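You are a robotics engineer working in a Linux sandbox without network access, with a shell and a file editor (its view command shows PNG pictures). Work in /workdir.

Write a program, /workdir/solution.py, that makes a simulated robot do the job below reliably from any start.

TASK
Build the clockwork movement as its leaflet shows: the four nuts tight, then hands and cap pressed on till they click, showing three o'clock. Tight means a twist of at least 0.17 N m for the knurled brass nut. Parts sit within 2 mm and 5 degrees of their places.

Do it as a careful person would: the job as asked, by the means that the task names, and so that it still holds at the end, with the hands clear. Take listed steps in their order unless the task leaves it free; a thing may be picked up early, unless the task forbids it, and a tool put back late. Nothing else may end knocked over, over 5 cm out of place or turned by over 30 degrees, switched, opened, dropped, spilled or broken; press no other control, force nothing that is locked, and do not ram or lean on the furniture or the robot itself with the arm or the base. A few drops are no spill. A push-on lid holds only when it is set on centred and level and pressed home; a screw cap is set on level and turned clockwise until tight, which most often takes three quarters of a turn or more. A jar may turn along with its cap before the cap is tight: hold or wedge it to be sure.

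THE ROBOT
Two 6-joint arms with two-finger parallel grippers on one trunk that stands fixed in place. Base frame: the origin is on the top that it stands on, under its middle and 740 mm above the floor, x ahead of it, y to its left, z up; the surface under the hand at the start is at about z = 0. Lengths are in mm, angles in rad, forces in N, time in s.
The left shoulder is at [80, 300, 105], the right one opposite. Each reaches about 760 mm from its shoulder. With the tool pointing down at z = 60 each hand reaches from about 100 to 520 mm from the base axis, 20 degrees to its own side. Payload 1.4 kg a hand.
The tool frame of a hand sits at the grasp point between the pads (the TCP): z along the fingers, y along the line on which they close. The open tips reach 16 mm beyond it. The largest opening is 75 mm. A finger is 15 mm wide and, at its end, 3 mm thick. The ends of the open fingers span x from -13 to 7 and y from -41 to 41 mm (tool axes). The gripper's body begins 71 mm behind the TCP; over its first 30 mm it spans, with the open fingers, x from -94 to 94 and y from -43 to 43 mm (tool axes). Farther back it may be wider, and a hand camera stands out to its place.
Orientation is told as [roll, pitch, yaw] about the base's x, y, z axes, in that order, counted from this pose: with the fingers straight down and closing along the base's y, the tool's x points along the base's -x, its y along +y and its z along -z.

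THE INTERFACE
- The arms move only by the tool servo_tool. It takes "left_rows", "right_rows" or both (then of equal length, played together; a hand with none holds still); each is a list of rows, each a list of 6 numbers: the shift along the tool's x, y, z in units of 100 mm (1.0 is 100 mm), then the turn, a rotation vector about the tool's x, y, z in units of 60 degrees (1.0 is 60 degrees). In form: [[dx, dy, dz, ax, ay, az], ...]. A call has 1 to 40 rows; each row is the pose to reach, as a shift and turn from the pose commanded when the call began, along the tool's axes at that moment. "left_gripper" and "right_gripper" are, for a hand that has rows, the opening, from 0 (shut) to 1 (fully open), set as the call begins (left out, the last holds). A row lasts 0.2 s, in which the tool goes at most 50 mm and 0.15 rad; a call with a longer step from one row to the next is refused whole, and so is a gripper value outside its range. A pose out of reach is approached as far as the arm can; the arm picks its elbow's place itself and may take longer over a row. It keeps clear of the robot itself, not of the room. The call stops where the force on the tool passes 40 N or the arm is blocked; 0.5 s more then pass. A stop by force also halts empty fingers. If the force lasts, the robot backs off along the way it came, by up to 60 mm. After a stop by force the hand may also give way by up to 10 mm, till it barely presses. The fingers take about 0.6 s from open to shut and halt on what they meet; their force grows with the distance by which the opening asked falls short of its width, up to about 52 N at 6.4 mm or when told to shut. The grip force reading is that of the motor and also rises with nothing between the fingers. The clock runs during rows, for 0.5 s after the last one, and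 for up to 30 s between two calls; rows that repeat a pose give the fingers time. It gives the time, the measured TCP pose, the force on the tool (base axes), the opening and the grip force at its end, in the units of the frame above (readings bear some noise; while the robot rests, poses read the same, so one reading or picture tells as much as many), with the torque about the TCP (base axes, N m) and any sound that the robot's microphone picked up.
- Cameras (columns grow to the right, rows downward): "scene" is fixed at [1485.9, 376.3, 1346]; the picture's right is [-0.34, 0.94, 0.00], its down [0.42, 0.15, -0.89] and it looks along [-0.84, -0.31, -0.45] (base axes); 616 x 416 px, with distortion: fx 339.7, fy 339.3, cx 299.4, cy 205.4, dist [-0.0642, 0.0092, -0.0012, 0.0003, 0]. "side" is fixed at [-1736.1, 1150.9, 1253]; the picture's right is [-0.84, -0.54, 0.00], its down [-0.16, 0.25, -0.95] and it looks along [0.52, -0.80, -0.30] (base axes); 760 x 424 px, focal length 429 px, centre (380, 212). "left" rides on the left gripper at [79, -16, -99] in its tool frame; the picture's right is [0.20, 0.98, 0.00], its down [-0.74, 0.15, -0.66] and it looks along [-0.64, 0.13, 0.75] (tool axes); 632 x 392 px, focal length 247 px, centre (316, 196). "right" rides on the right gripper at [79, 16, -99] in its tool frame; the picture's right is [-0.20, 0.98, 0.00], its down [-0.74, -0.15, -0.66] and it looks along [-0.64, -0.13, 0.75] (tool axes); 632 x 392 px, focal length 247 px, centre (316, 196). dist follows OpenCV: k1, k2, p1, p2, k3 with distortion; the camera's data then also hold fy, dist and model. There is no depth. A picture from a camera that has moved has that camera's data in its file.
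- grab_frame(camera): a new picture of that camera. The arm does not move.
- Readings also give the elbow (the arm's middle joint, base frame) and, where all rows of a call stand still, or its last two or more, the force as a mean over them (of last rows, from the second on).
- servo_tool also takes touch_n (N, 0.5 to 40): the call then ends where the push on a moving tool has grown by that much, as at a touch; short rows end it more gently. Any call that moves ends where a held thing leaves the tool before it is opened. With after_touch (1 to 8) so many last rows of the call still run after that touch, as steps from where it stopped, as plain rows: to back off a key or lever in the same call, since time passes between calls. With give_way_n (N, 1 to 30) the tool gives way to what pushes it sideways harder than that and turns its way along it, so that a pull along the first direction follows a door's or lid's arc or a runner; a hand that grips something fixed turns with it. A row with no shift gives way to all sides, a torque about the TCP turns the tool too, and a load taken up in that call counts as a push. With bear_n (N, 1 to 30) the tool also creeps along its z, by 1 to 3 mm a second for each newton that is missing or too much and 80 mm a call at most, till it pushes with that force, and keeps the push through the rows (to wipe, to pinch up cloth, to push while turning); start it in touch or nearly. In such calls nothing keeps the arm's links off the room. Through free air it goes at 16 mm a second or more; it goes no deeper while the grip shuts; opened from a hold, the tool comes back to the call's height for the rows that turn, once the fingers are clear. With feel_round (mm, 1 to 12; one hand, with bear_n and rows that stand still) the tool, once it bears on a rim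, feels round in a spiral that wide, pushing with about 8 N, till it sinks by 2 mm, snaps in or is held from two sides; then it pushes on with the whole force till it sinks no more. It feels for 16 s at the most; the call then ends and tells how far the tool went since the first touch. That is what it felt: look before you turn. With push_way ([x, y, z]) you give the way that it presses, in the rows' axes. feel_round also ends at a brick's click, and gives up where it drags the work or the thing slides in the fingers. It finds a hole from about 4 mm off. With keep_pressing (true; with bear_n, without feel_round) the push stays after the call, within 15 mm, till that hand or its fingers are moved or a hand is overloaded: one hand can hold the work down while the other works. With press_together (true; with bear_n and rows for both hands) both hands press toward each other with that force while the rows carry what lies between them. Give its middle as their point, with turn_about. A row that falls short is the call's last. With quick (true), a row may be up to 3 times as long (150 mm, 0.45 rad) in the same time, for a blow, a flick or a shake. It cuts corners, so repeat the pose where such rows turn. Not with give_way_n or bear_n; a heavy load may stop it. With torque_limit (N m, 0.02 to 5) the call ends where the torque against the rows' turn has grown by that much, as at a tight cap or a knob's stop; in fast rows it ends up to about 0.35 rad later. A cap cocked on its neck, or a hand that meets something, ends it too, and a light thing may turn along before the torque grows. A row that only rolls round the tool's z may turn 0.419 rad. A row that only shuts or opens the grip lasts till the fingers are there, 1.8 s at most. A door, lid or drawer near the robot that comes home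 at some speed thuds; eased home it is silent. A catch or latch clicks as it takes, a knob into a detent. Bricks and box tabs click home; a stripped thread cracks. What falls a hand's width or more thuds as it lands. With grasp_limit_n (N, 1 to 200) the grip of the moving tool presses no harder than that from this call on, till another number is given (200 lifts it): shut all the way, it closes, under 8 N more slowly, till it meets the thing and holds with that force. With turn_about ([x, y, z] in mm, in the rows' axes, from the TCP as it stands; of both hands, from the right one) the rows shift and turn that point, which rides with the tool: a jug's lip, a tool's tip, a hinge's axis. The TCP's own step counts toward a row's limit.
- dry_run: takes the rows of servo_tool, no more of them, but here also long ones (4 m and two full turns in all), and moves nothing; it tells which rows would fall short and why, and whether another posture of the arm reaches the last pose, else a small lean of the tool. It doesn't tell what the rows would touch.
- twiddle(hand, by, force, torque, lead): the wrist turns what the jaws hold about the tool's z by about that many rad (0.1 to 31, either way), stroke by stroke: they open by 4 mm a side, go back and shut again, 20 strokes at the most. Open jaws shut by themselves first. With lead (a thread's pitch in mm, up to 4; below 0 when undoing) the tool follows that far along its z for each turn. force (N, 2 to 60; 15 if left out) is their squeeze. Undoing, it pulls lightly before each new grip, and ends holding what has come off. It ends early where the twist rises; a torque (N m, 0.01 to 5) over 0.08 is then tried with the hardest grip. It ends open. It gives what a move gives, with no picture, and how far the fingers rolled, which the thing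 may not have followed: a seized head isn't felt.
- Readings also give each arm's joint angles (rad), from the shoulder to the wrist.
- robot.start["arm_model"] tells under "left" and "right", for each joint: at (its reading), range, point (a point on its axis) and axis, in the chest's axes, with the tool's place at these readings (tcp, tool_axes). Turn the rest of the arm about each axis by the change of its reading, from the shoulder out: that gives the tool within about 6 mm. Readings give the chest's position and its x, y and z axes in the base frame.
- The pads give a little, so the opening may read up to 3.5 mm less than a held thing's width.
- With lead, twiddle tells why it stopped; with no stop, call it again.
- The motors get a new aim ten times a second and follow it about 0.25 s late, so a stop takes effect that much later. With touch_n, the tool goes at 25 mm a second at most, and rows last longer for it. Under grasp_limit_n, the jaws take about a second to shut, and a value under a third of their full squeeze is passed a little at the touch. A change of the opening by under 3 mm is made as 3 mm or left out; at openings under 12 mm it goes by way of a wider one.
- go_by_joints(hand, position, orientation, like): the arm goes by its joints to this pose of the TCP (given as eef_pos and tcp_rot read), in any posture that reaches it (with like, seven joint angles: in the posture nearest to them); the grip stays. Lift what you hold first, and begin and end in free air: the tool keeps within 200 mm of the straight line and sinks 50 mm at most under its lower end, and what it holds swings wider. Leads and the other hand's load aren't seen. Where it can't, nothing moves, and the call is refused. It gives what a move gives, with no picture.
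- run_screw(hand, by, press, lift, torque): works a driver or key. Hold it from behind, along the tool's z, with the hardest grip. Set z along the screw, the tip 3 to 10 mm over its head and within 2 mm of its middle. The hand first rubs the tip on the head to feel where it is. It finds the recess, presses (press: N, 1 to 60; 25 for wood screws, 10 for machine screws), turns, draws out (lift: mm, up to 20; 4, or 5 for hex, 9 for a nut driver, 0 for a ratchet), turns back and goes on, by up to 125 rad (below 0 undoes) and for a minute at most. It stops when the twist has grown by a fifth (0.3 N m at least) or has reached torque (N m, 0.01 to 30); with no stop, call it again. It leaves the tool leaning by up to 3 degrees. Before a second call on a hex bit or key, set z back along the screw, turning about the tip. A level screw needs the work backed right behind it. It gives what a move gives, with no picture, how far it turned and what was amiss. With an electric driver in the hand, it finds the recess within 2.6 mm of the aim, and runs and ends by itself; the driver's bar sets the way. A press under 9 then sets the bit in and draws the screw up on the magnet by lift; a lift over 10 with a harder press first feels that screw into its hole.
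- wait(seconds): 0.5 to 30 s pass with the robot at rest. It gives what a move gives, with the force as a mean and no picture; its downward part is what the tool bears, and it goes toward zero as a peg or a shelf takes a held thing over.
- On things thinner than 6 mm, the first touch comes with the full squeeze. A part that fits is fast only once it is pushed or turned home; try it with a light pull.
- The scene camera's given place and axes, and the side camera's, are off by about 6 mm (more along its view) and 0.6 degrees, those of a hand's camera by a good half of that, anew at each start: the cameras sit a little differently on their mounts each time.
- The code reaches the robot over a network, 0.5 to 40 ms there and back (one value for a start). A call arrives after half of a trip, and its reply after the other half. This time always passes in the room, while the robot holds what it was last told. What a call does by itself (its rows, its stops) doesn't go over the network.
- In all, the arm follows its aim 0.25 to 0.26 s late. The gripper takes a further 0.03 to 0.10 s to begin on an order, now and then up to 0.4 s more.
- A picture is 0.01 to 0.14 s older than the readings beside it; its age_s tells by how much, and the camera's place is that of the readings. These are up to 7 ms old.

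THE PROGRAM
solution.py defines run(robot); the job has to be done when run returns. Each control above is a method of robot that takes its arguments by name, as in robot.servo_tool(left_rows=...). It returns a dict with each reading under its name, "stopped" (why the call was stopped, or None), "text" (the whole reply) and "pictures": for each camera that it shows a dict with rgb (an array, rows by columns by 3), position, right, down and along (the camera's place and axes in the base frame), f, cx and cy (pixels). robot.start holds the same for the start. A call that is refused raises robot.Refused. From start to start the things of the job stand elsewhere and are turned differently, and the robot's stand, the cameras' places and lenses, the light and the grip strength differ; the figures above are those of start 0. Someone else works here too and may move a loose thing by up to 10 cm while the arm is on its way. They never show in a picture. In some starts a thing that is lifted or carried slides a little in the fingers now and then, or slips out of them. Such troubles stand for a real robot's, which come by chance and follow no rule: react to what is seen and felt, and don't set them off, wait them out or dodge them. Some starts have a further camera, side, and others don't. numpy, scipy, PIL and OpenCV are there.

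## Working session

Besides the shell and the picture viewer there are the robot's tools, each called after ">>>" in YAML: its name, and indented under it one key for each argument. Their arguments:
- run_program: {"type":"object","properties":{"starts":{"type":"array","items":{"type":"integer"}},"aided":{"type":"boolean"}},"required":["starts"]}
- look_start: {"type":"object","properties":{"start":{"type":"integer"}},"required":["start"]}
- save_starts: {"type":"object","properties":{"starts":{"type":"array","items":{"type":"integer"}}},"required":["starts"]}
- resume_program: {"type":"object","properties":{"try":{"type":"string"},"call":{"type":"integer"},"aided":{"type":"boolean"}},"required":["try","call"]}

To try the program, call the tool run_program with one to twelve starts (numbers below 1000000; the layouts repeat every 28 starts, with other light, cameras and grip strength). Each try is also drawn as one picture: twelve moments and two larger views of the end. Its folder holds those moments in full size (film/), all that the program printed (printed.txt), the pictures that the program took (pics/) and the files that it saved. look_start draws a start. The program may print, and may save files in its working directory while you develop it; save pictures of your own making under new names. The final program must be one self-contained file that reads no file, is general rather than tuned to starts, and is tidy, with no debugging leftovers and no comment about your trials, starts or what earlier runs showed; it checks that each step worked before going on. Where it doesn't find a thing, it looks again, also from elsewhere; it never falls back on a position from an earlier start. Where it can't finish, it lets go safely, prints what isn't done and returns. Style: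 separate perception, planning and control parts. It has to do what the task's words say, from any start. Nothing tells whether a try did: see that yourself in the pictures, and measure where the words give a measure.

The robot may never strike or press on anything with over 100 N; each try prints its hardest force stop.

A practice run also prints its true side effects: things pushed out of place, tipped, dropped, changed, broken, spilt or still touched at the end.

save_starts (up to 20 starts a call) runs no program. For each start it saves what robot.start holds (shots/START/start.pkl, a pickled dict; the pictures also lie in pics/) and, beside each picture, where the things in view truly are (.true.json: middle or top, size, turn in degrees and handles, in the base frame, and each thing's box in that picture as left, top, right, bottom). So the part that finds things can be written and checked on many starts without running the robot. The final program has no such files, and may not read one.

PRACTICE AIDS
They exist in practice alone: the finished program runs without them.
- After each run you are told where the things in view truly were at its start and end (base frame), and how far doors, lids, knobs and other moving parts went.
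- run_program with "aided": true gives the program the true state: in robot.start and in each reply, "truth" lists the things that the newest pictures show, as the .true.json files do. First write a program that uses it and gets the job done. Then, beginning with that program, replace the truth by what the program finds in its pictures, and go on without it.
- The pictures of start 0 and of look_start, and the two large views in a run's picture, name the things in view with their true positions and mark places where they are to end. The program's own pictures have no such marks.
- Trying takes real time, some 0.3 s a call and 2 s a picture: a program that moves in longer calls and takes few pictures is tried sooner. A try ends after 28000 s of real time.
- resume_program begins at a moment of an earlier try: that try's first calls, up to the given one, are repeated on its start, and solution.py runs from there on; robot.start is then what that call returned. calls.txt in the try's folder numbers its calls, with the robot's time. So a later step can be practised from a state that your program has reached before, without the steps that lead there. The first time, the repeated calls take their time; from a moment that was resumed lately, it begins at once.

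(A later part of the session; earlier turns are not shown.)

```bash
cd /workdir/dev; ls; wc -l src/*; cat mk.sh; cat src/00_head* src/10_shape* src/15_parts*
```

```text
armerr.py
cams4.pkl
cams4.py
cams4_raw.pkl
fing0.py
fing1.py
fing2.py
fixframe.py
g1.py
g2.py
g3.py
geom_bp.py
hook.py
kin.py
leaf.py
leaflet.png
lg.sh
lib0.py
lib1.py
mk.sh
mont.py
ortho.py
parfit.py
pl.py
plan_survey.py
sfm.py
sfm4.pkl
showlog.py
src
src_old1
src_old2
sum.sh
t1.py
t10.py
t11.py
t12.py
t2.py
t3.py
t4.py
t5.py
t6.py
t7.py
t8.py
t9.py
use.py
x1.py
x2.py
x3.py
x4.py
x_job.py
x_survey.py
   90 src/00_head.py
  142 src/10_shape.py
  201 src/15_parts.py
  226 src/20_fit.py
   80 src/30_arm.py
  154 src/35_world.py
  232 src/40_scene.py
  311 src/45_plan.py
  189 src/50_hand.py
  426 src/60_job.py
 2051 total
#!/bin/bash
# usage: mk.sh [extra files]  -> builds solution.py ; with no extras: the final build (debug lines stripped)
cd /workdir/dev; python - "$@" <<'P'
import sys,glob
def rd(f):
    lines=open(f).read().strip('\n').split('\n')
    if len(sys.argv)==1: lines=[l for l in lines if not l.rstrip().endswith('#D')]
    return '\n'.join(lines)
parts=[rd(f) for f in sorted(glob.glob('src/*.py'))+sys.argv[1:]]
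open('/workdir/solution.py','w').write('\n\n\n'.join(parts)+'\n')
P
"""Builds the clockwork movement with two soft arms and their hand cameras.

Perception fits edge models of the parts to the hand cameras' pictures and, from the
same fits, learns how far each arm truly is from its readings. Planning picks grips
and paths that the arms can reach. Control moves in closed loop and seats each part
by feel. Lengths are in mm, angles in rad, forces in N; poses are 4 x 4 matrices.
"""
from dataclasses import dataclass, field, replace
from functools import lru_cache
from itertools import islice

import cv2
import numpy as np
from scipy.spatial import ConvexHull
from scipy.spatial.transform import Rotation

# =============================================================================
# Geometry
# =============================================================================

X, Y, Z = np.eye(3)
TOOL_DOWN = np.diag([-1.0, 1.0, -1.0])


def unit(v):
    return v / np.maximum(np.linalg.norm(v, axis=-1, keepdims=True), 1e-12)


def skew(v):
    return np.array([[0, -v[2], v[1]], [v[2], 0, -v[0]], [-v[1], v[0], 0]])


def turn(rotvec):
    angle = np.linalg.norm(rotvec)
    k = skew(rotvec / max(angle, 1e-12))
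    return np.eye(3) + np.sin(angle) * k + (1 - np.cos(angle)) * k @ k


def rotvec(matrix):
    return cv2.Rodrigues(np.ascontiguousarray(matrix))[0].ravel()


def wrap(angle, period=2 * np.pi):
    return (angle + period / 2) % period - period / 2


def pose(position=(0, 0, 0), rotation=np.eye(3)):
    result = np.eye(4)
    result[:3, :3], result[:3, 3] = rotation, position
    return result


def flat(x, y, z, yaw=0.0):
    return pose((x, y, z), turn(Z * yaw))


def inverse(frame):
    return pose(-frame[:3, :3].T @ frame[:3, 3], frame[:3, :3].T)


def carry(frame, points):
    return np.asarray(points, float) @ frame[:3, :3].T + frame[:3, 3]


def nudged(frame, twist):
    """The pose shifted by twist[:3] and turned about its own origin by twist[3:]."""
    return pose(frame[:3, 3] + twist[:3], turn(twist[3:]) @ frame[:3, :3])


def shifted(frame, shift):
    return pose(frame[:3, 3] + shift, frame[:3, :3])


def twist_between(start, end):
    return np.r_[end[:3, 3] - start[:3, 3], rotvec(end[:3, :3] @ start[:3, :3].T)]


def yaw_of(frame):
    return np.arctan2(frame[1, 0] - frame[0, 1], frame[0, 0] + frame[1, 1])


def tilt_of(frame):
    return np.arccos(np.clip(frame[2, 2], -1, 1))


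def spread(shift, angle):
    """Covariance of a twist from its standard deviations (one or three of each)."""
    return np.diag(np.r_[np.broadcast_to(shift, 3), np.broadcast_to(angle, 3)] ** 2)


# =============================================================================
# Perception: shapes of the parts
# =============================================================================

class Shape:
    """A part as sampled edges, upright round rods and solids that hide what is behind."""

    def __init__(self, step=3.0):
        self.step = step
        self.edges = np.zeros((0, 12))   # point, tangent, normals of the two faces
        self.rods = np.zeros((0, 5))     # x, y, z, radius, slope of the radius
        self.drums = np.zeros((0, 5))    # x, y, radius, foot, top
        self.blocks = np.zeros((0, 7))   # x, y, half length, half width, yaw, foot, top

    def add_edges(self, points, tangents, face_a, face_b):
        columns = np.broadcast_arrays(points, tangents, face_a, face_b)
        self.edges = np.r_[self.edges, np.concatenate(columns, axis=1)]

    def line(self, start, end, face_a, face_b):
        start, end = np.array(start, float), np.array(end, float)
        count = max(1, round(np.linalg.norm(end - start) / self.step))
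        share = (np.arange(count)[:, None] + 0.5) / count
        self.add_edges(start + (end - start) * share, unit(end - start), face_a, face_b)

    def outline(self, corners, top=None, foot=None):
        """Upper and lower edges of a polygon: anticlockwise for a body, else a hole."""
        for a, b in zip(corners, [*corners[1:], corners[0]]):
            outward = unit(np.array([b[1] - a[1], a[0] - b[0], 0.0]))
            for z, face in ((top, Z), (foot, -Z)):
                if z is not None:
                    self.line((*a, z), (*b, z), outward, face)

    def circle(self, radius, z, face=Z, at=(0, 0), hole=False):
        count = max(12, round(2 * np.pi * radius / self.step))
        angles = np.arange(count) * 2 * np.pi / count
        radial = np.c_[np.cos(angles), np.sin(angles), np.zeros(count)]
        self.add_edges(np.r_[at, z] + radius * radial, np.cross(Z, radial),
                       face if hole else radial, face)

    def rod(self, profile, at=(0, 0)):
        """Sides of a turned piece, given as (z, radius) from its foot upwards."""
        for (z0, r0), (z1, r1) in zip(profile, profile[1:]):
            count = max(2, round((z1 - z0) / self.step))
            share = (np.arange(count) + 0.5) / count
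            rows = np.broadcast_arrays(*at, z0 + (z1 - z0) * share, r0 + (r1 - r0) * share,
                                       (r1 - r0) / (z1 - z0))
            self.rods = np.r_[self.rods, np.transpose(rows)]
            self.drum((r0 + r1) / 2, z0, z1, at)

    def cylinder(self, radius, foot, top, at=(0, 0), bore=None):
        self.rod([(foot, radius), (top, radius)], at)
        self.circle(radius, top, Z, at)
        self.circle(radius, foot, -Z, at)
        if bore:
            self.circle(bore, top, Z, at, hole=True)

    def drum(self, radius, foot, top, at=(0, 0)):
        self.drums = np.r_[self.drums, [[*at, radius, foot, top]]]

    def block(self, half, foot, top, at=(0, 0), yaw=0.0):
        self.blocks = np.r_[self.blocks, [[*at, *half, yaw, foot, top]]]

    def bar(self, start, end, width, foot, top):
        start, end = np.array(start, float), np.array(end, float)
        way = end - start
        self.block((np.linalg.norm(way) / 2, width / 2), foot, top, (start + end) / 2,
                   np.arctan2(way[1], way[0]))

    def ring(self, inner, outer, foot, top, pieces=16):
        middle = (inner + outer) / 2
        for k in range(pieces):
            angles = (k + np.array([-0.05, 1.05])) * 2 * np.pi / pieces
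            self.bar(*polar(middle, angles), outer - inner - 0.6, foot, top)

    def distance(self, points):
        """From each point (in the part's frame) to the nearest solid; below 0 inside."""
        points, drums, blocks = points[..., None, :], self.drums, self.blocks

        def gap(*sides):
            sides = np.array(sides)
            return np.linalg.norm(np.maximum(sides, 0), axis=0) + np.minimum(sides.max(0), 0)

        z = points[..., 2]
        to_drums = gap(np.linalg.norm(points[..., :2] - drums[:, :2], axis=-1) - drums[:, 2],
                       np.maximum(drums[:, 3] - z, z - drums[:, 4]))
        dx, dy = points[..., 0] - blocks[:, 0], points[..., 1] - blocks[:, 1]
        cos, sin = np.cos(blocks[:, 4]), np.sin(blocks[:, 4])
        to_blocks = gap(np.abs(dx * cos + dy * sin) - blocks[:, 2],
                        np.abs(dy * cos - dx * sin) - blocks[:, 3],
                        np.maximum(blocks[:, 5] - z, z - blocks[:, 6]))
        return np.concatenate([to_drums, to_blocks], axis=-1).min(-1)

    def contours(self, eye):
        """Points and tangents of the edges that face an eye (in the part's frame)."""
        sight = unit(eye - self.edges[:, :3])
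        facing = np.maximum((sight * self.edges[:, 6:9]).sum(1),
                            (sight * self.edges[:, 9:]).sum(1)) > 0.05
        points, tangents = [self.edges[facing, :3]], [self.edges[facing, 3:6]]
        offset = eye - self.rods[:, :3]
        radius, slope = self.rods[:, 3], self.rods[:, 4]
        cosine = (radius + slope * offset[:, 2]) / (np.hypot(offset[:, 0], offset[:, 1]) + 1e-9)
        seen = np.abs(cosine) < 0.95
        for side in (-1, 1):
            angle = np.arctan2(offset[seen, 1], offset[seen, 0]) + side * np.arccos(cosine[seen])
            radial = np.c_[np.cos(angle), np.sin(angle), np.zeros(len(angle))]
            points.append(self.rods[seen, :3] + radius[seen, None] * radial)
            tangents.append(unit(Z + slope[seen, None] * radial))
        return np.concatenate(points), np.concatenate(tangents)

    def hides(self, points, eye, grow):
        """Which points (in the part's frame) lie behind its solids, grown by so much."""
        way = (eye - points)[:, None, :] + 1e-9
        start = points[:, None, :]

        def slab(origin, speed, low, high):
            a, b = (low - grow - origin) / speed, (high + grow - origin) / speed
            return np.minimum(a, b), np.maximum(a, b)

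        enter, leave = slab(start[..., 2], way[..., 2], self.drums[:, 3], self.drums[:, 4])
        offset, level = start[..., :2] - self.drums[:, :2], way[..., :2]
        nearest = -(offset * level).sum(-1) / (level ** 2).sum(-1)
        enter, leave = np.maximum(enter, 0), np.minimum(leave, 1)
        closest = offset + np.clip(nearest, enter, leave)[..., None] * level
        hidden = ((enter < leave) & (np.linalg.norm(closest, axis=-1) < self.drums[:, 2] + grow))
        blocks = self.blocks
        enter, leave = slab(start[..., 2], way[..., 2], blocks[:, 5], blocks[:, 6])
        offset = start[..., :2] - blocks[:, :2]
        for half, yaw in ((blocks[:, 2], blocks[:, 4]), (blocks[:, 3], blocks[:, 4] + np.pi / 2)):
            axis = np.c_[np.cos(yaw), np.sin(yaw)]
            near, far = slab((offset * axis).sum(-1), (level * axis).sum(-1), -half, half)
            enter, leave = np.maximum(enter, near), np.minimum(leave, far)
        return hidden.any(1) | (np.maximum(enter, 0) < np.minimum(leave, 1)).any(1)


def rectangle(half_x, half_y, at=(0, 0)):
    return [(at[0] + sx * half_x, at[1] + sy * half_y)
            for sx, sy in ((1, 1), (-1, 1), (-1, -1), (1, -1))]



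def polar(radius, angle):
    return radius * np.stack([np.cos(angle), np.sin(angle)], axis=-1)
# The kit. Each part's frame lies under its middle hole as it is to be fitted:
# x toward XII, z up. Heights of places are counted from the table.

PLATE_TOP, PIN_TOP, ARBOR_TOP = 21.0, 74.0, 118.0
PILLAR_TOP, STUD_TOP, FRAME_THICKNESS = 76.3, 93.0, 3.0
PINS = {"great wheel": (-48.8, 0), "minute wheel": (0, 0), "small wheel": (27.7, 27.25),
        "escape wheel": (48, 0), "anchor": (82, 0)}
STUDS = rectangle(80, 52)
TUBE_RADIUS, TUBE_LENGTH = 6.3, 54.0


def back_plate_shape():
    shape = Shape(5.0)
    shape.outline(rectangle(108, 78), foot=0.5)
    shape.outline(rectangle(107, 76.6), top=17.5)
    shape.outline(rectangle(96, 65), top=PLATE_TOP)
    shape.block((108, 78), 0, 16.5)
    shape.block((96, 65), 10, PLATE_TOP)
    shape.step = 3.5
    for at in PINS.values():
        top = ARBOR_TOP if at == (0, 0) else PIN_TOP
        shape.rod([(PLATE_TOP + 1, 2.4), (top - 4, 2.4), (top - 1, 1.5)], at)
    for at in STUDS:
        shape.rod([(PLATE_TOP, 7.8), (39.6, 4.1), (48.3, 6.9), (60.9, 4.2), (PILLAR_TOP, 8)], at)
        shape.circle(7.8, PLATE_TOP, -Z, at)
        shape.circle(8, PILLAR_TOP, Z, at)
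        shape.cylinder(2.6, PILLAR_TOP, STUD_TOP, at)
    return shape


def tube_shape(bare_from, bare_to):
    """The steel tube of a wheel or the anchor, covered between these heights."""
    shape = Shape(2.0)
    shape.rod([(0, TUBE_RADIUS), (bare_to, TUBE_RADIUS)])
    shape.rod([(bare_from, TUBE_RADIUS), (TUBE_LENGTH - 0.5, TUBE_RADIUS)])
    shape.circle(TUBE_RADIUS, 0, -Z)
    shape.circle(TUBE_RADIUS - 0.2, TUBE_LENGTH)
    shape.circle(2.45, TUBE_LENGTH, hole=True)
    shape.drum(TUBE_RADIUS, 0, TUBE_LENGTH)
    return shape


def wheel_shape(spokes, inner, outer, top, barrel=0.0):
    shape = tube_shape(top + 4, max(top - 16, 2))
    collar, half_spoke = 9.5, 2.1
    shape.circle(collar, top + 0.9)
    shape.drum(collar, top - 3, top + 1)
    shape.drum(barrel, 0, top - 4)
    shape.ring(inner, outer, top - 3, top)
    shape.step = 3.0
    shape.circle(outer, top)
    for first in np.arange(spokes) * 2 * np.pi / spokes - np.pi / 2:
        def arc(radius, count):
            inset = np.arcsin(half_spoke / radius)
            return polar(radius, first + np.linspace(inset, 2 * np.pi / spokes - inset, count))
        window = [arc(collar, 2)[0], *arc(inner, 8), arc(collar, 2)[1]]
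        for a, b in zip(window, window[1:]):
            shape.line((*a, top), (*b, top), Z, Z)
        shape.bar(polar(8, first), polar(inner, first), 2 * half_spoke, top - 3, top)
    return shape


def anchor_shape():
    foot, top = 32.5, 36.9
    shape = tube_shape(top, foot)
    arm = [(2, 6.9), (-9.1, 28), (-23.6, 25.6), (-29.6, 21.2), (-12.7, 22.7), (-3.6, 5.5)]
    for side in (1, -1):
        shape.outline([(x, side * y) for x, y in arm][::side], top, foot)
        shape.bar((-0.5, side * 5), (-10.5, side * 25.3), 4.8, foot, top)
        shape.bar((-10.5, side * 25.3), (-26, side * 23), 4, foot, top)
    return shape


def front_plate_shape():
    shape, top = Shape(4.5), FRAME_THICKNESS
    for side in (1, -1):
        shape.outline(rectangle(89, 8, (0, side * 52)), top, 0)
        shape.block((89, 8), 0, top, (0, side * 52))
        shape.block((7, 44), 0, top, (side * 80, 0))
        for z, face in ((top, Z), (0, -Z)):
            shape.line((side * 87, -44, z), (side * 87, 44, z), X * side, face)
            for half in (1, -1):
                shape.line((side * 73, half * 5, z), (side * 73, half * 44, z), -X * side, face)
                shape.line((side * 6, half * 9, z), (side * 6, half * 44, z), X * side, face)
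                shape.line((side * 9, half * 5, z), (side * 73, half * 5, z), Y * half, face)
        shape.rod([(top, 2), (10, 2)], (0, side * 52))
    shape.block((73, 5), 0, top)
    shape.block((6, 44), 0, top)
    for at in STUDS:
        shape.circle(3.3, top, Z, at, hole=True)
    shape.step = 2.5
    shape.cylinder(10.2, top, 13.8, bore=2.55)
    return shape


def dial_shape():
    inner, outer, foot, top = 41.6, 62.0, 8.5, 11.0
    shape = Shape(5.0)
    shape.circle(outer, top)
    shape.circle(outer, foot, -Z)
    shape.circle(inner, top, hole=True)
    shape.ring(inner, outer, foot, top, pieces=20)
    shape.step = 1.2
    for side in (1, -1):
        shape.line((62.5, side * 7.4, 10.6), (71, side * 0.8, 10.6), Z, Z)
        shape.drum(5.4, 0, foot, (0, side * 52))
        shape.drum(3.5, 0, foot, (side * 52, 0))
    return shape


def hand_shape(hub, neck, widest, half_width, length):
    shape, level = Shape(1.5), 2.0
    shape.cylinder(hub, 0, 8, bore=2.25)
    side = [(hub, 1.6), (neck, 1.7), (widest, half_width), (length, 0.2)]
    for a, b in zip(side, side[1:]):
        for sign in (1, -1):
            shape.line((a[0], sign * a[1], level), (b[0], sign * b[1], level), Z, Z)
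    shape.bar((0, 0), (length - 3, 0), 3.2, level - 1, level)
    shape.bar((widest - 2, 0), (widest + 4, 0), 1.4 * half_width, level - 1, level)
    return shape


def nut_shape():
    shape = Shape(1.5)
    shape.cylinder(12.1, 3.2, 13, bore=2.9)
    return shape


def cap_shape():
    shape = Shape(1.2)
    shape.rod([(0, 6.75), (8.8, 6.75), (10.1, 6.45)])
    shape.circle(6.75, 0, -Z)
    shape.circle(6.45, 10.1)
    return shape


@dataclass(eq=False)
class Kind:
    name: str
    shape: Shape
    colour: str
    face: float          # height of the face by which it is found
    rest: float          # height at which it waits
    symmetry: int        # like positions in a turn; 0 for a round part

    def __post_init__(self):
        self.skin = self.shape.edges[::max(1, len(self.shape.edges) // 70), :3]
        self.radius = np.linalg.norm(self.shape.edges[:, :2], axis=1).max()
        self.height = max(self.shape.drums[:, 4].max(), self.shape.edges[:, 2].max())
        self.bulk = np.hypot(self.radius, self.height)
        balls = np.r_[self.shape.rods[:, :4], self.shape.edges[:, :4] * [1, 1, 1, 0]]
        self.balls = balls[np.unique(np.rint(balls / 3.5), axis=0, return_index=True)[1]]


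BACK_PLATE = Kind("back plate", back_plate_shape(), "brass", PLATE_TOP, 0, 1)
WHEELS = [Kind("great wheel", wheel_shape(6, 35, 40.2, 15, barrel=19), "brass", 15, 10, 6),
          Kind("minute wheel", wheel_shape(5, 25, 30.2, 22), "brass", 22, 10, 5),
          Kind("small wheel", wheel_shape(4, 20, 25.2, 29), "brass", 29, 10, 4),
          Kind("escape wheel", wheel_shape(3, 14, 17.6, 36), "brass", 36, 10, 3)]
ANCHOR = Kind("anchor", anchor_shape(), "blue", 36.9, 10, 1)
FRONT_PLATE = Kind("front plate", front_plate_shape(), "brass", FRAME_THICKNESS, 14, 2)
DIAL = Kind("dial", dial_shape(), "white", 11, 0, 1)
NUT = Kind("nut", nut_shape(), "brass", 13, 0, 0)
HOUR_HAND = Kind("hour hand", hand_shape(7.8, 26, 30, 5.8, 41.3), "blue", 2, 0, 1)
MINUTE_HAND = Kind("minute hand", hand_shape(6.8, 43.5, 47, 3.1, 58.5), "blue", 2, 0, 1)
CAP = Kind("cap", cap_shape(), "brass", 10, 0, 0)
TRAIN, SMALL_PARTS = [*WHEELS, ANCHOR], [MINUTE_HAND, HOUR_HAND, NUT, NUT, NUT, NUT, CAP]
KIT = [BACK_PLATE, FRONT_PLATE, DIAL, *TRAIN, *SMALL_PARTS]
LOOKALIKES = {HOUR_HAND: MINUTE_HAND, MINUTE_HAND: HOUR_HAND, CAP: NUT, NUT: CAP}

# The gripper in its tool frame. A finger's sections, from the tip: z, x of the side
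# toward the camera, x of the far side, and y of its two faces from half the opening.
FINGER = [(14.3, 6.2, -5.6, 0.0, 2.5), (-12.5, 6.2, -29.0, 0.6, 7.3), (-48.0, 6.2, -61.0, 3.0, 22.1)]
FULL_OPENING, TIP = 75.0, 15.5


def finger_corners(opening, side):
    """Per section: the inner and outer corner toward the camera, then the far ones."""
    return np.array([[(x, side * (opening / 2 + y), z)
                      for x, y in ((near, inner), (near, outer), (far, inner + 3), (far, inner))]
                     for z, near, far, inner, outer in FINGER])


def open_fingers_shape(opening):
    shape = Shape(2.0)
    for side in (1, -1):
        tip, knee, root = finger_corners(opening, side)
        for a, b in ((tip[0], tip[1]), (tip[0], tip[3]), (tip[1], knee[1]), (tip[3], knee[3]),
                     (knee[1], root[1]), (knee[3], (knee[3] + root[3]) / 2)):
            shape.line(a, b, X, X)
    return shape


def gripper_hulls(opening):
    """Convex pieces of the gripper that its own camera sees."""
    hulls = [np.array([(x, y, z) for x in (-40, 14) for z in (-56, -95)
                       for y in np.array([-1, 1]) * max(opening / 2 + 26, 33)])]
    for side in (1, -1):
        tip, knee, root = finger_corners(opening, side)
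        hulls += [np.r_[tip, knee], np.r_[knee, root], np.r_[root, root + (0, side * 3, -14)]]
    return hulls
```

```bash
cd /workdir/dev; cat src/60_job*
```

```text
# =============================================================================
# Control: the job
# =============================================================================

TIGHT_TWIST = 0.25


class Job:
    """Works through the leaflet, one part after the other."""

    def __init__(self, robot):
        self.robot, self.belief = robot, Belief()
        self.hands = [Hand(robot, side, self.belief) for side in ("left", "right")]
        self.scene = Scene(self.belief)
        self.planner = Planner(self.scene, self.hands)
        self.plate, self.steps = self.scene.plate, leaflet()
        self.busy = None

    # ------------------------------------------------------------------ moving

    def go(self, hand, posture, opening=None):
        """Takes a hand to a posture, after the other one has made room. Tells whether it could."""
        if hand is not self.busy:
            self.park()
        routes = self.planner.routes(hand, posture, hand.opening if opening is None else opening)
        route = next(filter(hand.is_clear, islice(routes, 8)), None)
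        if route:
            self.busy = hand
            hand.follow(route, opening=opening)
            hand.take_up_sag(0.7)
        return bool(route)

    def park(self):
        if self.busy and not self.go(self.busy, PARK):
            raise Mishap("an arm finds no way back")
        self.busy = None

    def travel(self, hand, target, opening=None):
        posture, margin = hand.solve(target)
        if margin < 0 or not self.go(hand, posture, opening):
            raise Mishap("the arm cannot get there")
        log("    travel", self.robot.n, "spare %.1f" % self.planner.spare, tw(twist_between(target, hand.tool.frame)))  #D

    # ------------------------------------------------------------------ looking

    def look(self, hand, needed=(), sought=()):
        """Measures the parts in a new picture. Returns the needed ones that it lacks."""
        shot, scene, seen = hand.shoot(), self.scene, []
        note_before(self, shot)  #D
        msg = []  #D
        if hand.held:
            hand.held.loosen(spread(0.5, 0.01))
        for part in sorted(scene.known, key=lambda part: -part.kind.radius):
            if part in needed or scene.in_view(shot, part) > 0.3:
                if scene.observe(shot, part, most_surprise=16 if part is hand.held else 45):
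                    seen.append(part)
                msg.append("%s%s %.2f/%d/%.0f" % ("" if part in seen else "!!", short(part), part.last[0].support, part.last[0].count, part.last[1]))  #D
        seen += [part.parent for part in seen if part.kind in (FRONT_PLATE, DIAL)]
        lacking = [part for part in needed
                   if part not in seen and not scene.observe_near(shot, part)]
        msg += ["NEAR %s %s %.2f" % (short(part), part not in lacking, part.last[0].support) for part in needed if part not in seen]  #D
        for part in sought:
            if not part.sightings:
                scene.search(shot, part)
                if part.sightings: msg.append("+%s %.2f" % (short(part), max(t[2].support for t in scene.trials)))  #D
        note_look(self, shot, msg, any(part not in seen for part in needed) or bool(sought))  #D
        return lacking

    def survey(self):
        """Calibrates both cameras and looks over the table for the whole kit."""
        for hand in self.hands:
            self.scene.calibrate_mount(Shot(hand, self.robot.start["pictures"][hand.side]))
        for hand in self.hands:
            hand.follow([RAISED])
            for k, posture in enumerate(LOOKOUTS[hand.side]):
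                hand.follow([np.array(posture)], opening=0)
                kinds = (TRAIN * (self.plate.sightings > 0) if hand.side == "left"
                         else [FRONT_PLATE, DIAL] + SMALL_PARTS * (k > 0))
                self.look(hand, sought=[part for part in self.scene.parts
                                        if part.kind in (BACK_PLATE, *kinds)])
            hand.follow([PARK])
        log('missing', [p.kind.name for p in self.scene.parts if not p.sightings])  #D
        self.find(self.scene.parts)
        if not self.plate.sightings:
            raise Mishap("the back plate is nowhere to be seen")
        self.planner.fence_off_leaflet()

    def find(self, parts):
        """Looks for those parts that are missing, from all lookouts and then from beside them."""
        missing = [part for part in parts if not part.sightings]
        side = "left" if missing and missing[0].kind in (BACK_PLATE, *TRAIN) else "right"
        for change in (0, (0.25, 0.1, 0, -0.1, 0, 0.3), (-0.25, 0.15, -0.1, 0, 0.1, -0.3)):
            for hand in sorted(self.hands, key=lambda hand: hand.side != side):
                for posture in LOOKOUTS[hand.side]:
                    if all(part.sightings for part in missing):
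                        return
                    if self.go(hand, np.add(posture, change), 0):
                        self.look(hand, sought=missing)

    def look_at_plate(self, hand, *parts):
        if self.plate in self.look(hand, [self.plate, *parts]):
            self.scene.forget(self.plate)
            raise Mishap("the back plate is not where it was")

    def look_with_load(self, grip):
        if grip.base:
            self.look_at_plate(grip.hand, grip.part)
        else:
            self.look(grip.hand, [grip.part])

    # ------------------------------------------------------------------ taking and placing

    def plan(self, step):
        loose = [part for part in self.scene.of_kind(step.kind) if part.parent is None]
        self.find(loose)
        loose = [part for part in loose if part.sightings]
        if not loose:
            raise Impasse(f"the {step.kind.name} is nowhere to be seen")
        step.grip = grip = self.planner.choose_grip(step, loose)
        if grip is None:
            raise Impasse(f"the {step.kind.name} is out of reach")
        step.tried.append((grip.hand, grip.part.frame @ grip.tool))
        log(step.kind.name, grip.note, grip.part.frame[:3, 3].round())  #D

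    def take(self, step):
        """Closes the fingers on a part, after a look whether it is still there."""
        grip = step.grip
        hand, part, expected = grip.hand, grip.part, grip.part.frame
        self.travel(hand, shifted(expected @ grip.tool, Z * step.lift), step.width + JAW_PLAY)
        if self.look(hand, [part]) and part.parent is None:
            self.scene.forget(part)
            self.look(hand, sought=[part])
        if not part.sightings or np.linalg.norm(twist_between(expected, part.frame)[:3]) > 12:
            raise Mishap("it is not where it was")
        if not hand.is_clear([hand.solve(part.frame @ grip.tool, hand.posture)[0]]):
            raise Mishap("the arm cannot get down to it")
        hand.settle(shifted(part.frame @ grip.tool, Z * (step.lift - 8)), tolerance=1.0)
        hand.rise(8 - step.lift, 6)
        above = hand.tool.frame[2, 3] - (part.frame @ grip.tool)[2, 3]
        log("    at grip", tw(twist_between(part.frame @ grip.tool, hand.tool.frame)))  #D
        if above > 5:
            raise Mishap("something is in the fingers' way")
        if above > 0.8:
            hand.rise(-above, 3)
        hand.grip(0)
        log("    width", hand.opening, tw(twist_between(part.frame @ grip.tool, hand.tool.frame)))  #D
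        if abs(hand.opening - step.width) > 2.8:
            raise Mishap("the fingers did not close on it")
        if part.parent is None:
            grip.origin = part.frame
        part.hand_over(hand.tool, spread(1.0, (0.02, 0.02, 0.1)))
        hand.held = part

    def fetch(self, step):
        self.plan(step)
        self.take(step)
        step.grip.hand.rise(step.lift, 6)
        self.look(step.grip.hand, [step.grip.part])

    def stir(self, grip, level, reach):
        """Circles and rocks a part that bears on something, so that it may find its hole."""
        hand, yaw = grip.hand, 2 * reach / max(grip.part.kind.radius, 30)
        hand.sweep([shifted(grip.over_place(max(level - 5, -4), yaw * np.sin(2 * phase)),
                            np.r_[polar(reach, phase), 0]) for phase in np.linspace(0, 2 * np.pi, 25)])
        hand.line_to(shifted(hand.tool.frame, -4 * Z), 3)
        report(self, "stirred", grip)  #D

    def enter(self, grip, entry, slack):
        """Brings a held part over the tips of its pins and a little way down them."""
        hand, passed = grip.hand, max(entry - 5, slack)
        self.travel(hand, grip.over_place(entry + 12))
        for reach in (0, 0, 1.5, 2.5, 3.5):
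            self.look_with_load(grip)
            hand.settle(grip.over_place(entry + 4), grip.part.local[:3, 3])
            hand.rise(-13, 3)
            report(self, "gate", grip)  #D
            if reach and grip.offset()[2] > passed:
                self.stir(grip, grip.offset()[2], reach)
            if grip.offset()[2] <= passed:
                return
            if grip.base and abs(entry - grip.offset()[2]) < 6:
                self.scene.feel(grip.part, grip.base, entry - grip.offset()[2])
            hand.rise(14)
        raise Mishap("it does not go on its pin")

    def lower(self, grip, slack):
        """Slides a held part down to its place, stirring it where it sticks."""
        hand = grip.hand
        for reach in (1.0, 2.0, 3.5, None):
            if grip.offset()[2] > 8:
                hand.rise(4 - grip.offset()[2], 5, touch_n=10)
            hand.line_to(shifted(hand.goal, Z * (max(-grip.offset()[2] - 4, -8)
                                                 + hand.tool.frame[2, 3] - hand.goal[2, 3])), 3)
            report(self, "lowered", grip)  #D
            if grip.offset()[2] < slack:
                return
            if reach:
                hand.line_to(grip.over_place(grip.offset()[2] + 3), 4)
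                self.look_with_load(grip)
                self.stir(grip, grip.offset()[2] - 3, reach)
        raise Mishap("it sticks on its way down")

    def look_at_pointer(self, grip):
        """Opens the fingers, which hide a hand's pointer, for a look at how it is turned."""
        hand, part, width = grip.hand, grip.part, grip.hand.opening
        hand.line_to(hand.tool.frame, 3)
        part.hand_over(grip.base, spread(0.5, (0.01, 0.01, 0.12)))
        hand.held = None
        hand.grip(40)
        self.look_at_plate(hand, part)
        hand.grip(0)
        if abs(hand.opening - width) > 2:
            raise Mishap("the fingers did not close on it again")
        part.hand_over(hand.tool, spread(0.3, 0.005))
        hand.held = part

    def seat(self, step):
        """Takes a part down its pins, rightly turned, and presses it on if it is to click."""
        grip, hand = step.grip, step.grip.hand
        hand.sounds.clear()
        for tries_left in (3, 2, 1, 0):
            self.lower(grip, step.slack)
            if step.kind in AIMED and step.kind in PRESSED:
                self.look_at_pointer(grip)
            else:
                self.look_with_load(grip)
            report(self, "seated", grip)  #D
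            height, yaw = grip.offset()[[2, 5]]
            true = height < step.slack + 0.5 and (step.kind not in AIMED or abs(yaw) < 0.025)
            if true or not tries_left or hand.heard("snap", "click"):
                break
            hand.settle(grip.over_place(height + 2), grip.part.local[:3, 3], 1.5)
        if step.kind in PRESSED:
            if not hand.heard("snap", "click"):
                hand.press(grip.part.local[:3, 3], 28, 6)
            step.fast = hand.heard("snap", "click")

    def let_go(self, step, grip):
        hand, part = grip.hand, grip.part
        grip.tool = inverse(part.local)
        part.hand_over(grip.base, spread(0.7, (0.01, 0.01, 0.06)))
        hand.held = None
        hand.grip(step.width + JAW_PLAY - 2)
        hand.rise(max(step.entry - 15, 22) if grip.base else step.lift)
        if self.look(hand, [part]):
            hand.follow([raised(hand, hand.posture, 25)], 12)
            self.look(hand, [part])
        report(self, "released", grip)  #D

    def fit(self, step):
        """Carries a held part to the back plate and sets it in its place."""
        grip = step.grip
        self.enter(grip, step.entry, step.slack)
        for gate in step.gates[1:]:
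            level = gate - grip.seat[2, 3]
            grip.hand.line_to(grip.over_place(level + 4), 5, touch_n=10)
            self.look_with_load(grip)
            grip.hand.line_to(grip.over_place(level + 3), 3)
        self.seat(step)
        self.let_go(step, grip)

    def set_down(self, step, seat):
        """Puts a held part on the table, or back on what it waited on."""
        grip = replace(step.grip, base=None, seat=seat)
        self.enter(grip, step.lift - 8, 4.0)
        self.lower(grip, 4.0)
        self.let_go(step, grip)

    def refit(self, step):
        """Takes hold of a part on its pins once more. One that has clicked is pulled off."""
        grip = step.grip
        self.take(step)
        if step.fast:
            step.fast = False
            grip.hand.press(grip.part.local[:3, 3], -32, 5)
            grip.hand.line_to(grip.over_place(step.entry + 12), 4)
        else:
            self.seat(step)
            self.let_go(step, grip)

    def recover(self, step):
        """Gets the busy hand clear of things after a mishap. It keeps what it still holds."""
        hand, grip = self.busy, step.grip
        if hand is None:
            return
        if hand.held is None:
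            hand.grip(max(hand.opening, step.width) + 8)
            hand.follow([raised(hand, hand.posture, 35)], 12)
            return
        offset = grip.offset()
        on_pins = grip.base and np.linalg.norm(offset[:2]) < 8 and offset[2] < step.entry + 8
        hand.grip(0)
        if hand.opening < step.width - 4:
            self.scene.forget(hand.held)
            hand.held = None
            hand.follow([raised(hand, hand.posture, 35)], 12)
        elif on_pins:
            hand.rise(step.entry + 11 - offset[2], 6)

    # ------------------------------------------------------------------ making fast

    def tighten(self, step):
        """Runs a nut down stroke by stroke till a second, slow stroke proves it tight."""
        nut, opening = step.grip.part, 36.0

        def axis(height=0.0):
            return carry(self.plate.frame, (*step.grip.seat[:2, 3], NUT_GRIP_LEVEL + height))

        def heading():
            return middle + wrap(yaw_of(hand.goal @ pose(rotation=TOOL_DOWN)) - middle)

        def arc(start, end, pace, sink=0.0):
            shares = np.linspace(0, 1, 2 + int(abs(end - start) / pace))[1:]
            return [tool_pose(axis(-sink * share), start + (end - start) * share, tilt)
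                    for share in shares]

        def stroke(start, end, pace):
            """Tells whether the twist ended the stroke, and how far it went."""
            hand.sweep(arc(heading(), start, 0.14), 2, opening=opening)
            free = hand.sweep(arc(start, end, pace, 1.0), 3, opening=0, torque_limit=TIGHT_TWIST)
            log("    stroke", self.robot.n, free, "%.2f" % (start - heading()), "tip", (carry(hand.tool.frame, (4 * np.sin(tilt) - 1, 0, TIP)) - axis()).round(1), hand.reading("contact_force"), hand.reading("moment"), hand.opening)  #D
            if abs(hand.opening - step.width) > 2.8:
                raise Mishap("the fingers lost hold of it")
            return not free, start - heading()

        hand, headings, tilt = self.planner.choose_stroke(nut, axis(), opening)
        if len(headings) < 5:
            raise Impasse("a nut's stud is out of reach")
        first, middle, last = headings[0], headings.mean(), headings[-1]
        log("  tighten", hand.side, "stroke %.2f tilt %.2f" % (first - last, tilt))  #D
        self.travel(hand, tool_pose(axis(24), middle, tilt), opening)
        self.look_at_plate(hand)
        hand.settle(tool_pose(axis(16), middle, tilt), tolerance=1.0)
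        hand.rise(-16, 6)
        turned, tight = 0.0, False
        while turned < 55 and not tight:
            resisted, angle = stroke(first, last, 0.14)
            turned += max(angle, 0.5)
            if resisted:
                resisted, angle = stroke(middle, max(middle - 0.6, last), 0.03)
                tight = resisted and angle < 0.2
        hand.grip(opening)
        hand.line_to(tool_pose(axis(22), heading(), tilt))
        step.grip.seat = flat(*step.grip.seat[:2, 3], NUT_TIGHT)
        nut.reset(self.plate, step.grip.seat, spread((0.5, 0.5, 2.5), 0.01))
        self.look(hand, [nut])
        step.fast = tight and step.grip.offset()[2] < 2.5
        log("    nut at", nut.local[:3, 3], "turned %.1f" % turned, step.fast)  #D

    def press_from_above(self, step):
        """Presses a hand's hub, with the arbor between the fingertips, or the cap's top."""
        part = step.grip.part
        opening, top = (0.0, 12.0) if step.kind is CAP else (7.5, 8.0)

        def point(height):
            return carry(self.plate.frame, Z * (part.local[2, 3] + top + height))

        hand, headings, tilt = self.planner.choose_stroke(part, point(20), opening)
        if not len(headings):
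            raise Impasse(f"the {part.kind.name} is out of reach")
        heading, clear = headings.mean(), max(ARBOR_TOP + 3 - part.local[2, 3] - top, 4)
        self.travel(hand, tool_pose(point(clear + 10), heading, tilt), opening)
        self.look_at_plate(hand)
        hand.settle(tool_pose(point(clear), heading, tilt))
        hand.sounds.clear()
        hand.rise(-clear - 2, 3)
        hand.press((0, 0, TIP), 32, 8)
        hand.rise(clear + 18, 6)
        part.loosen(spread((0.2, 0.2, 2), 0.03))
        self.look(hand, [part])
        step.fast = hand.heard("snap", "click") or step.grip.offset()[2] < 0.8
        report(self, "pressed", step.grip)  #D

    # ------------------------------------------------------------------ the leaflet

    def fault(self, step):
        """What is still wrong with a step, or None."""
        if step.grip is None or step.grip.part.parent is not self.plate:
            return "not fitted"
        offset = step.grip.offset()
        if step.kind is NUT:
            return None if step.fast else "not tight"
        if step.kind in AIMED and abs(offset[5]) > 0.055:
            return "turned"
        if step.kind in PRESSED:
            return None if step.fast else "not pressed home"
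        return "not down" if offset[2] > 2.2 else None

    def advance(self, step, carried):
        """Does the next thing that a step needs. A part that would not go on is gripped anew."""
        self.find([self.plate])
        if not self.plate.sightings:
            raise Impasse("the back plate is nowhere to be seen")
        fault = self.fault(step)
        if fault == "not tight":
            self.tighten(step)
        elif fault == "not pressed home":
            self.press_from_above(step)
        elif fault != "not fitted":
            self.refit(step)
        elif not (step.grip and step.grip.hand.held):
            self.fetch(step)
        elif step.grip.base is None:
            self.set_down(step, step.grip.seat)
        elif carried > 2:
            self.set_down(step, step.grip.origin)
        else:
            self.fit(step)

    def carry_out(self, step):
        carried = 0
        for _ in range(20):
            if self.fault(step) is None:
                return
            carried = carried + 1 if step.grip and step.grip.hand.held else 0
            try:
                try:
                    self.advance(step, carried)
                except Mishap as mishap:
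                    print(f"{step.kind.name}: {mishap}")
                    log("MISHAP", self.robot.n, step.kind.name, mishap); save_state(self, "m%d" % self.robot.n)  #D
                    self.recover(step)
            except Mishap as mishap:
                print(f"{step.kind.name}, while getting clear: {mishap}")
                log("MISHAP2", self.robot.n, mishap)  #D
        raise Impasse(f"the {step.kind.name} is still {self.fault(step)}")
```

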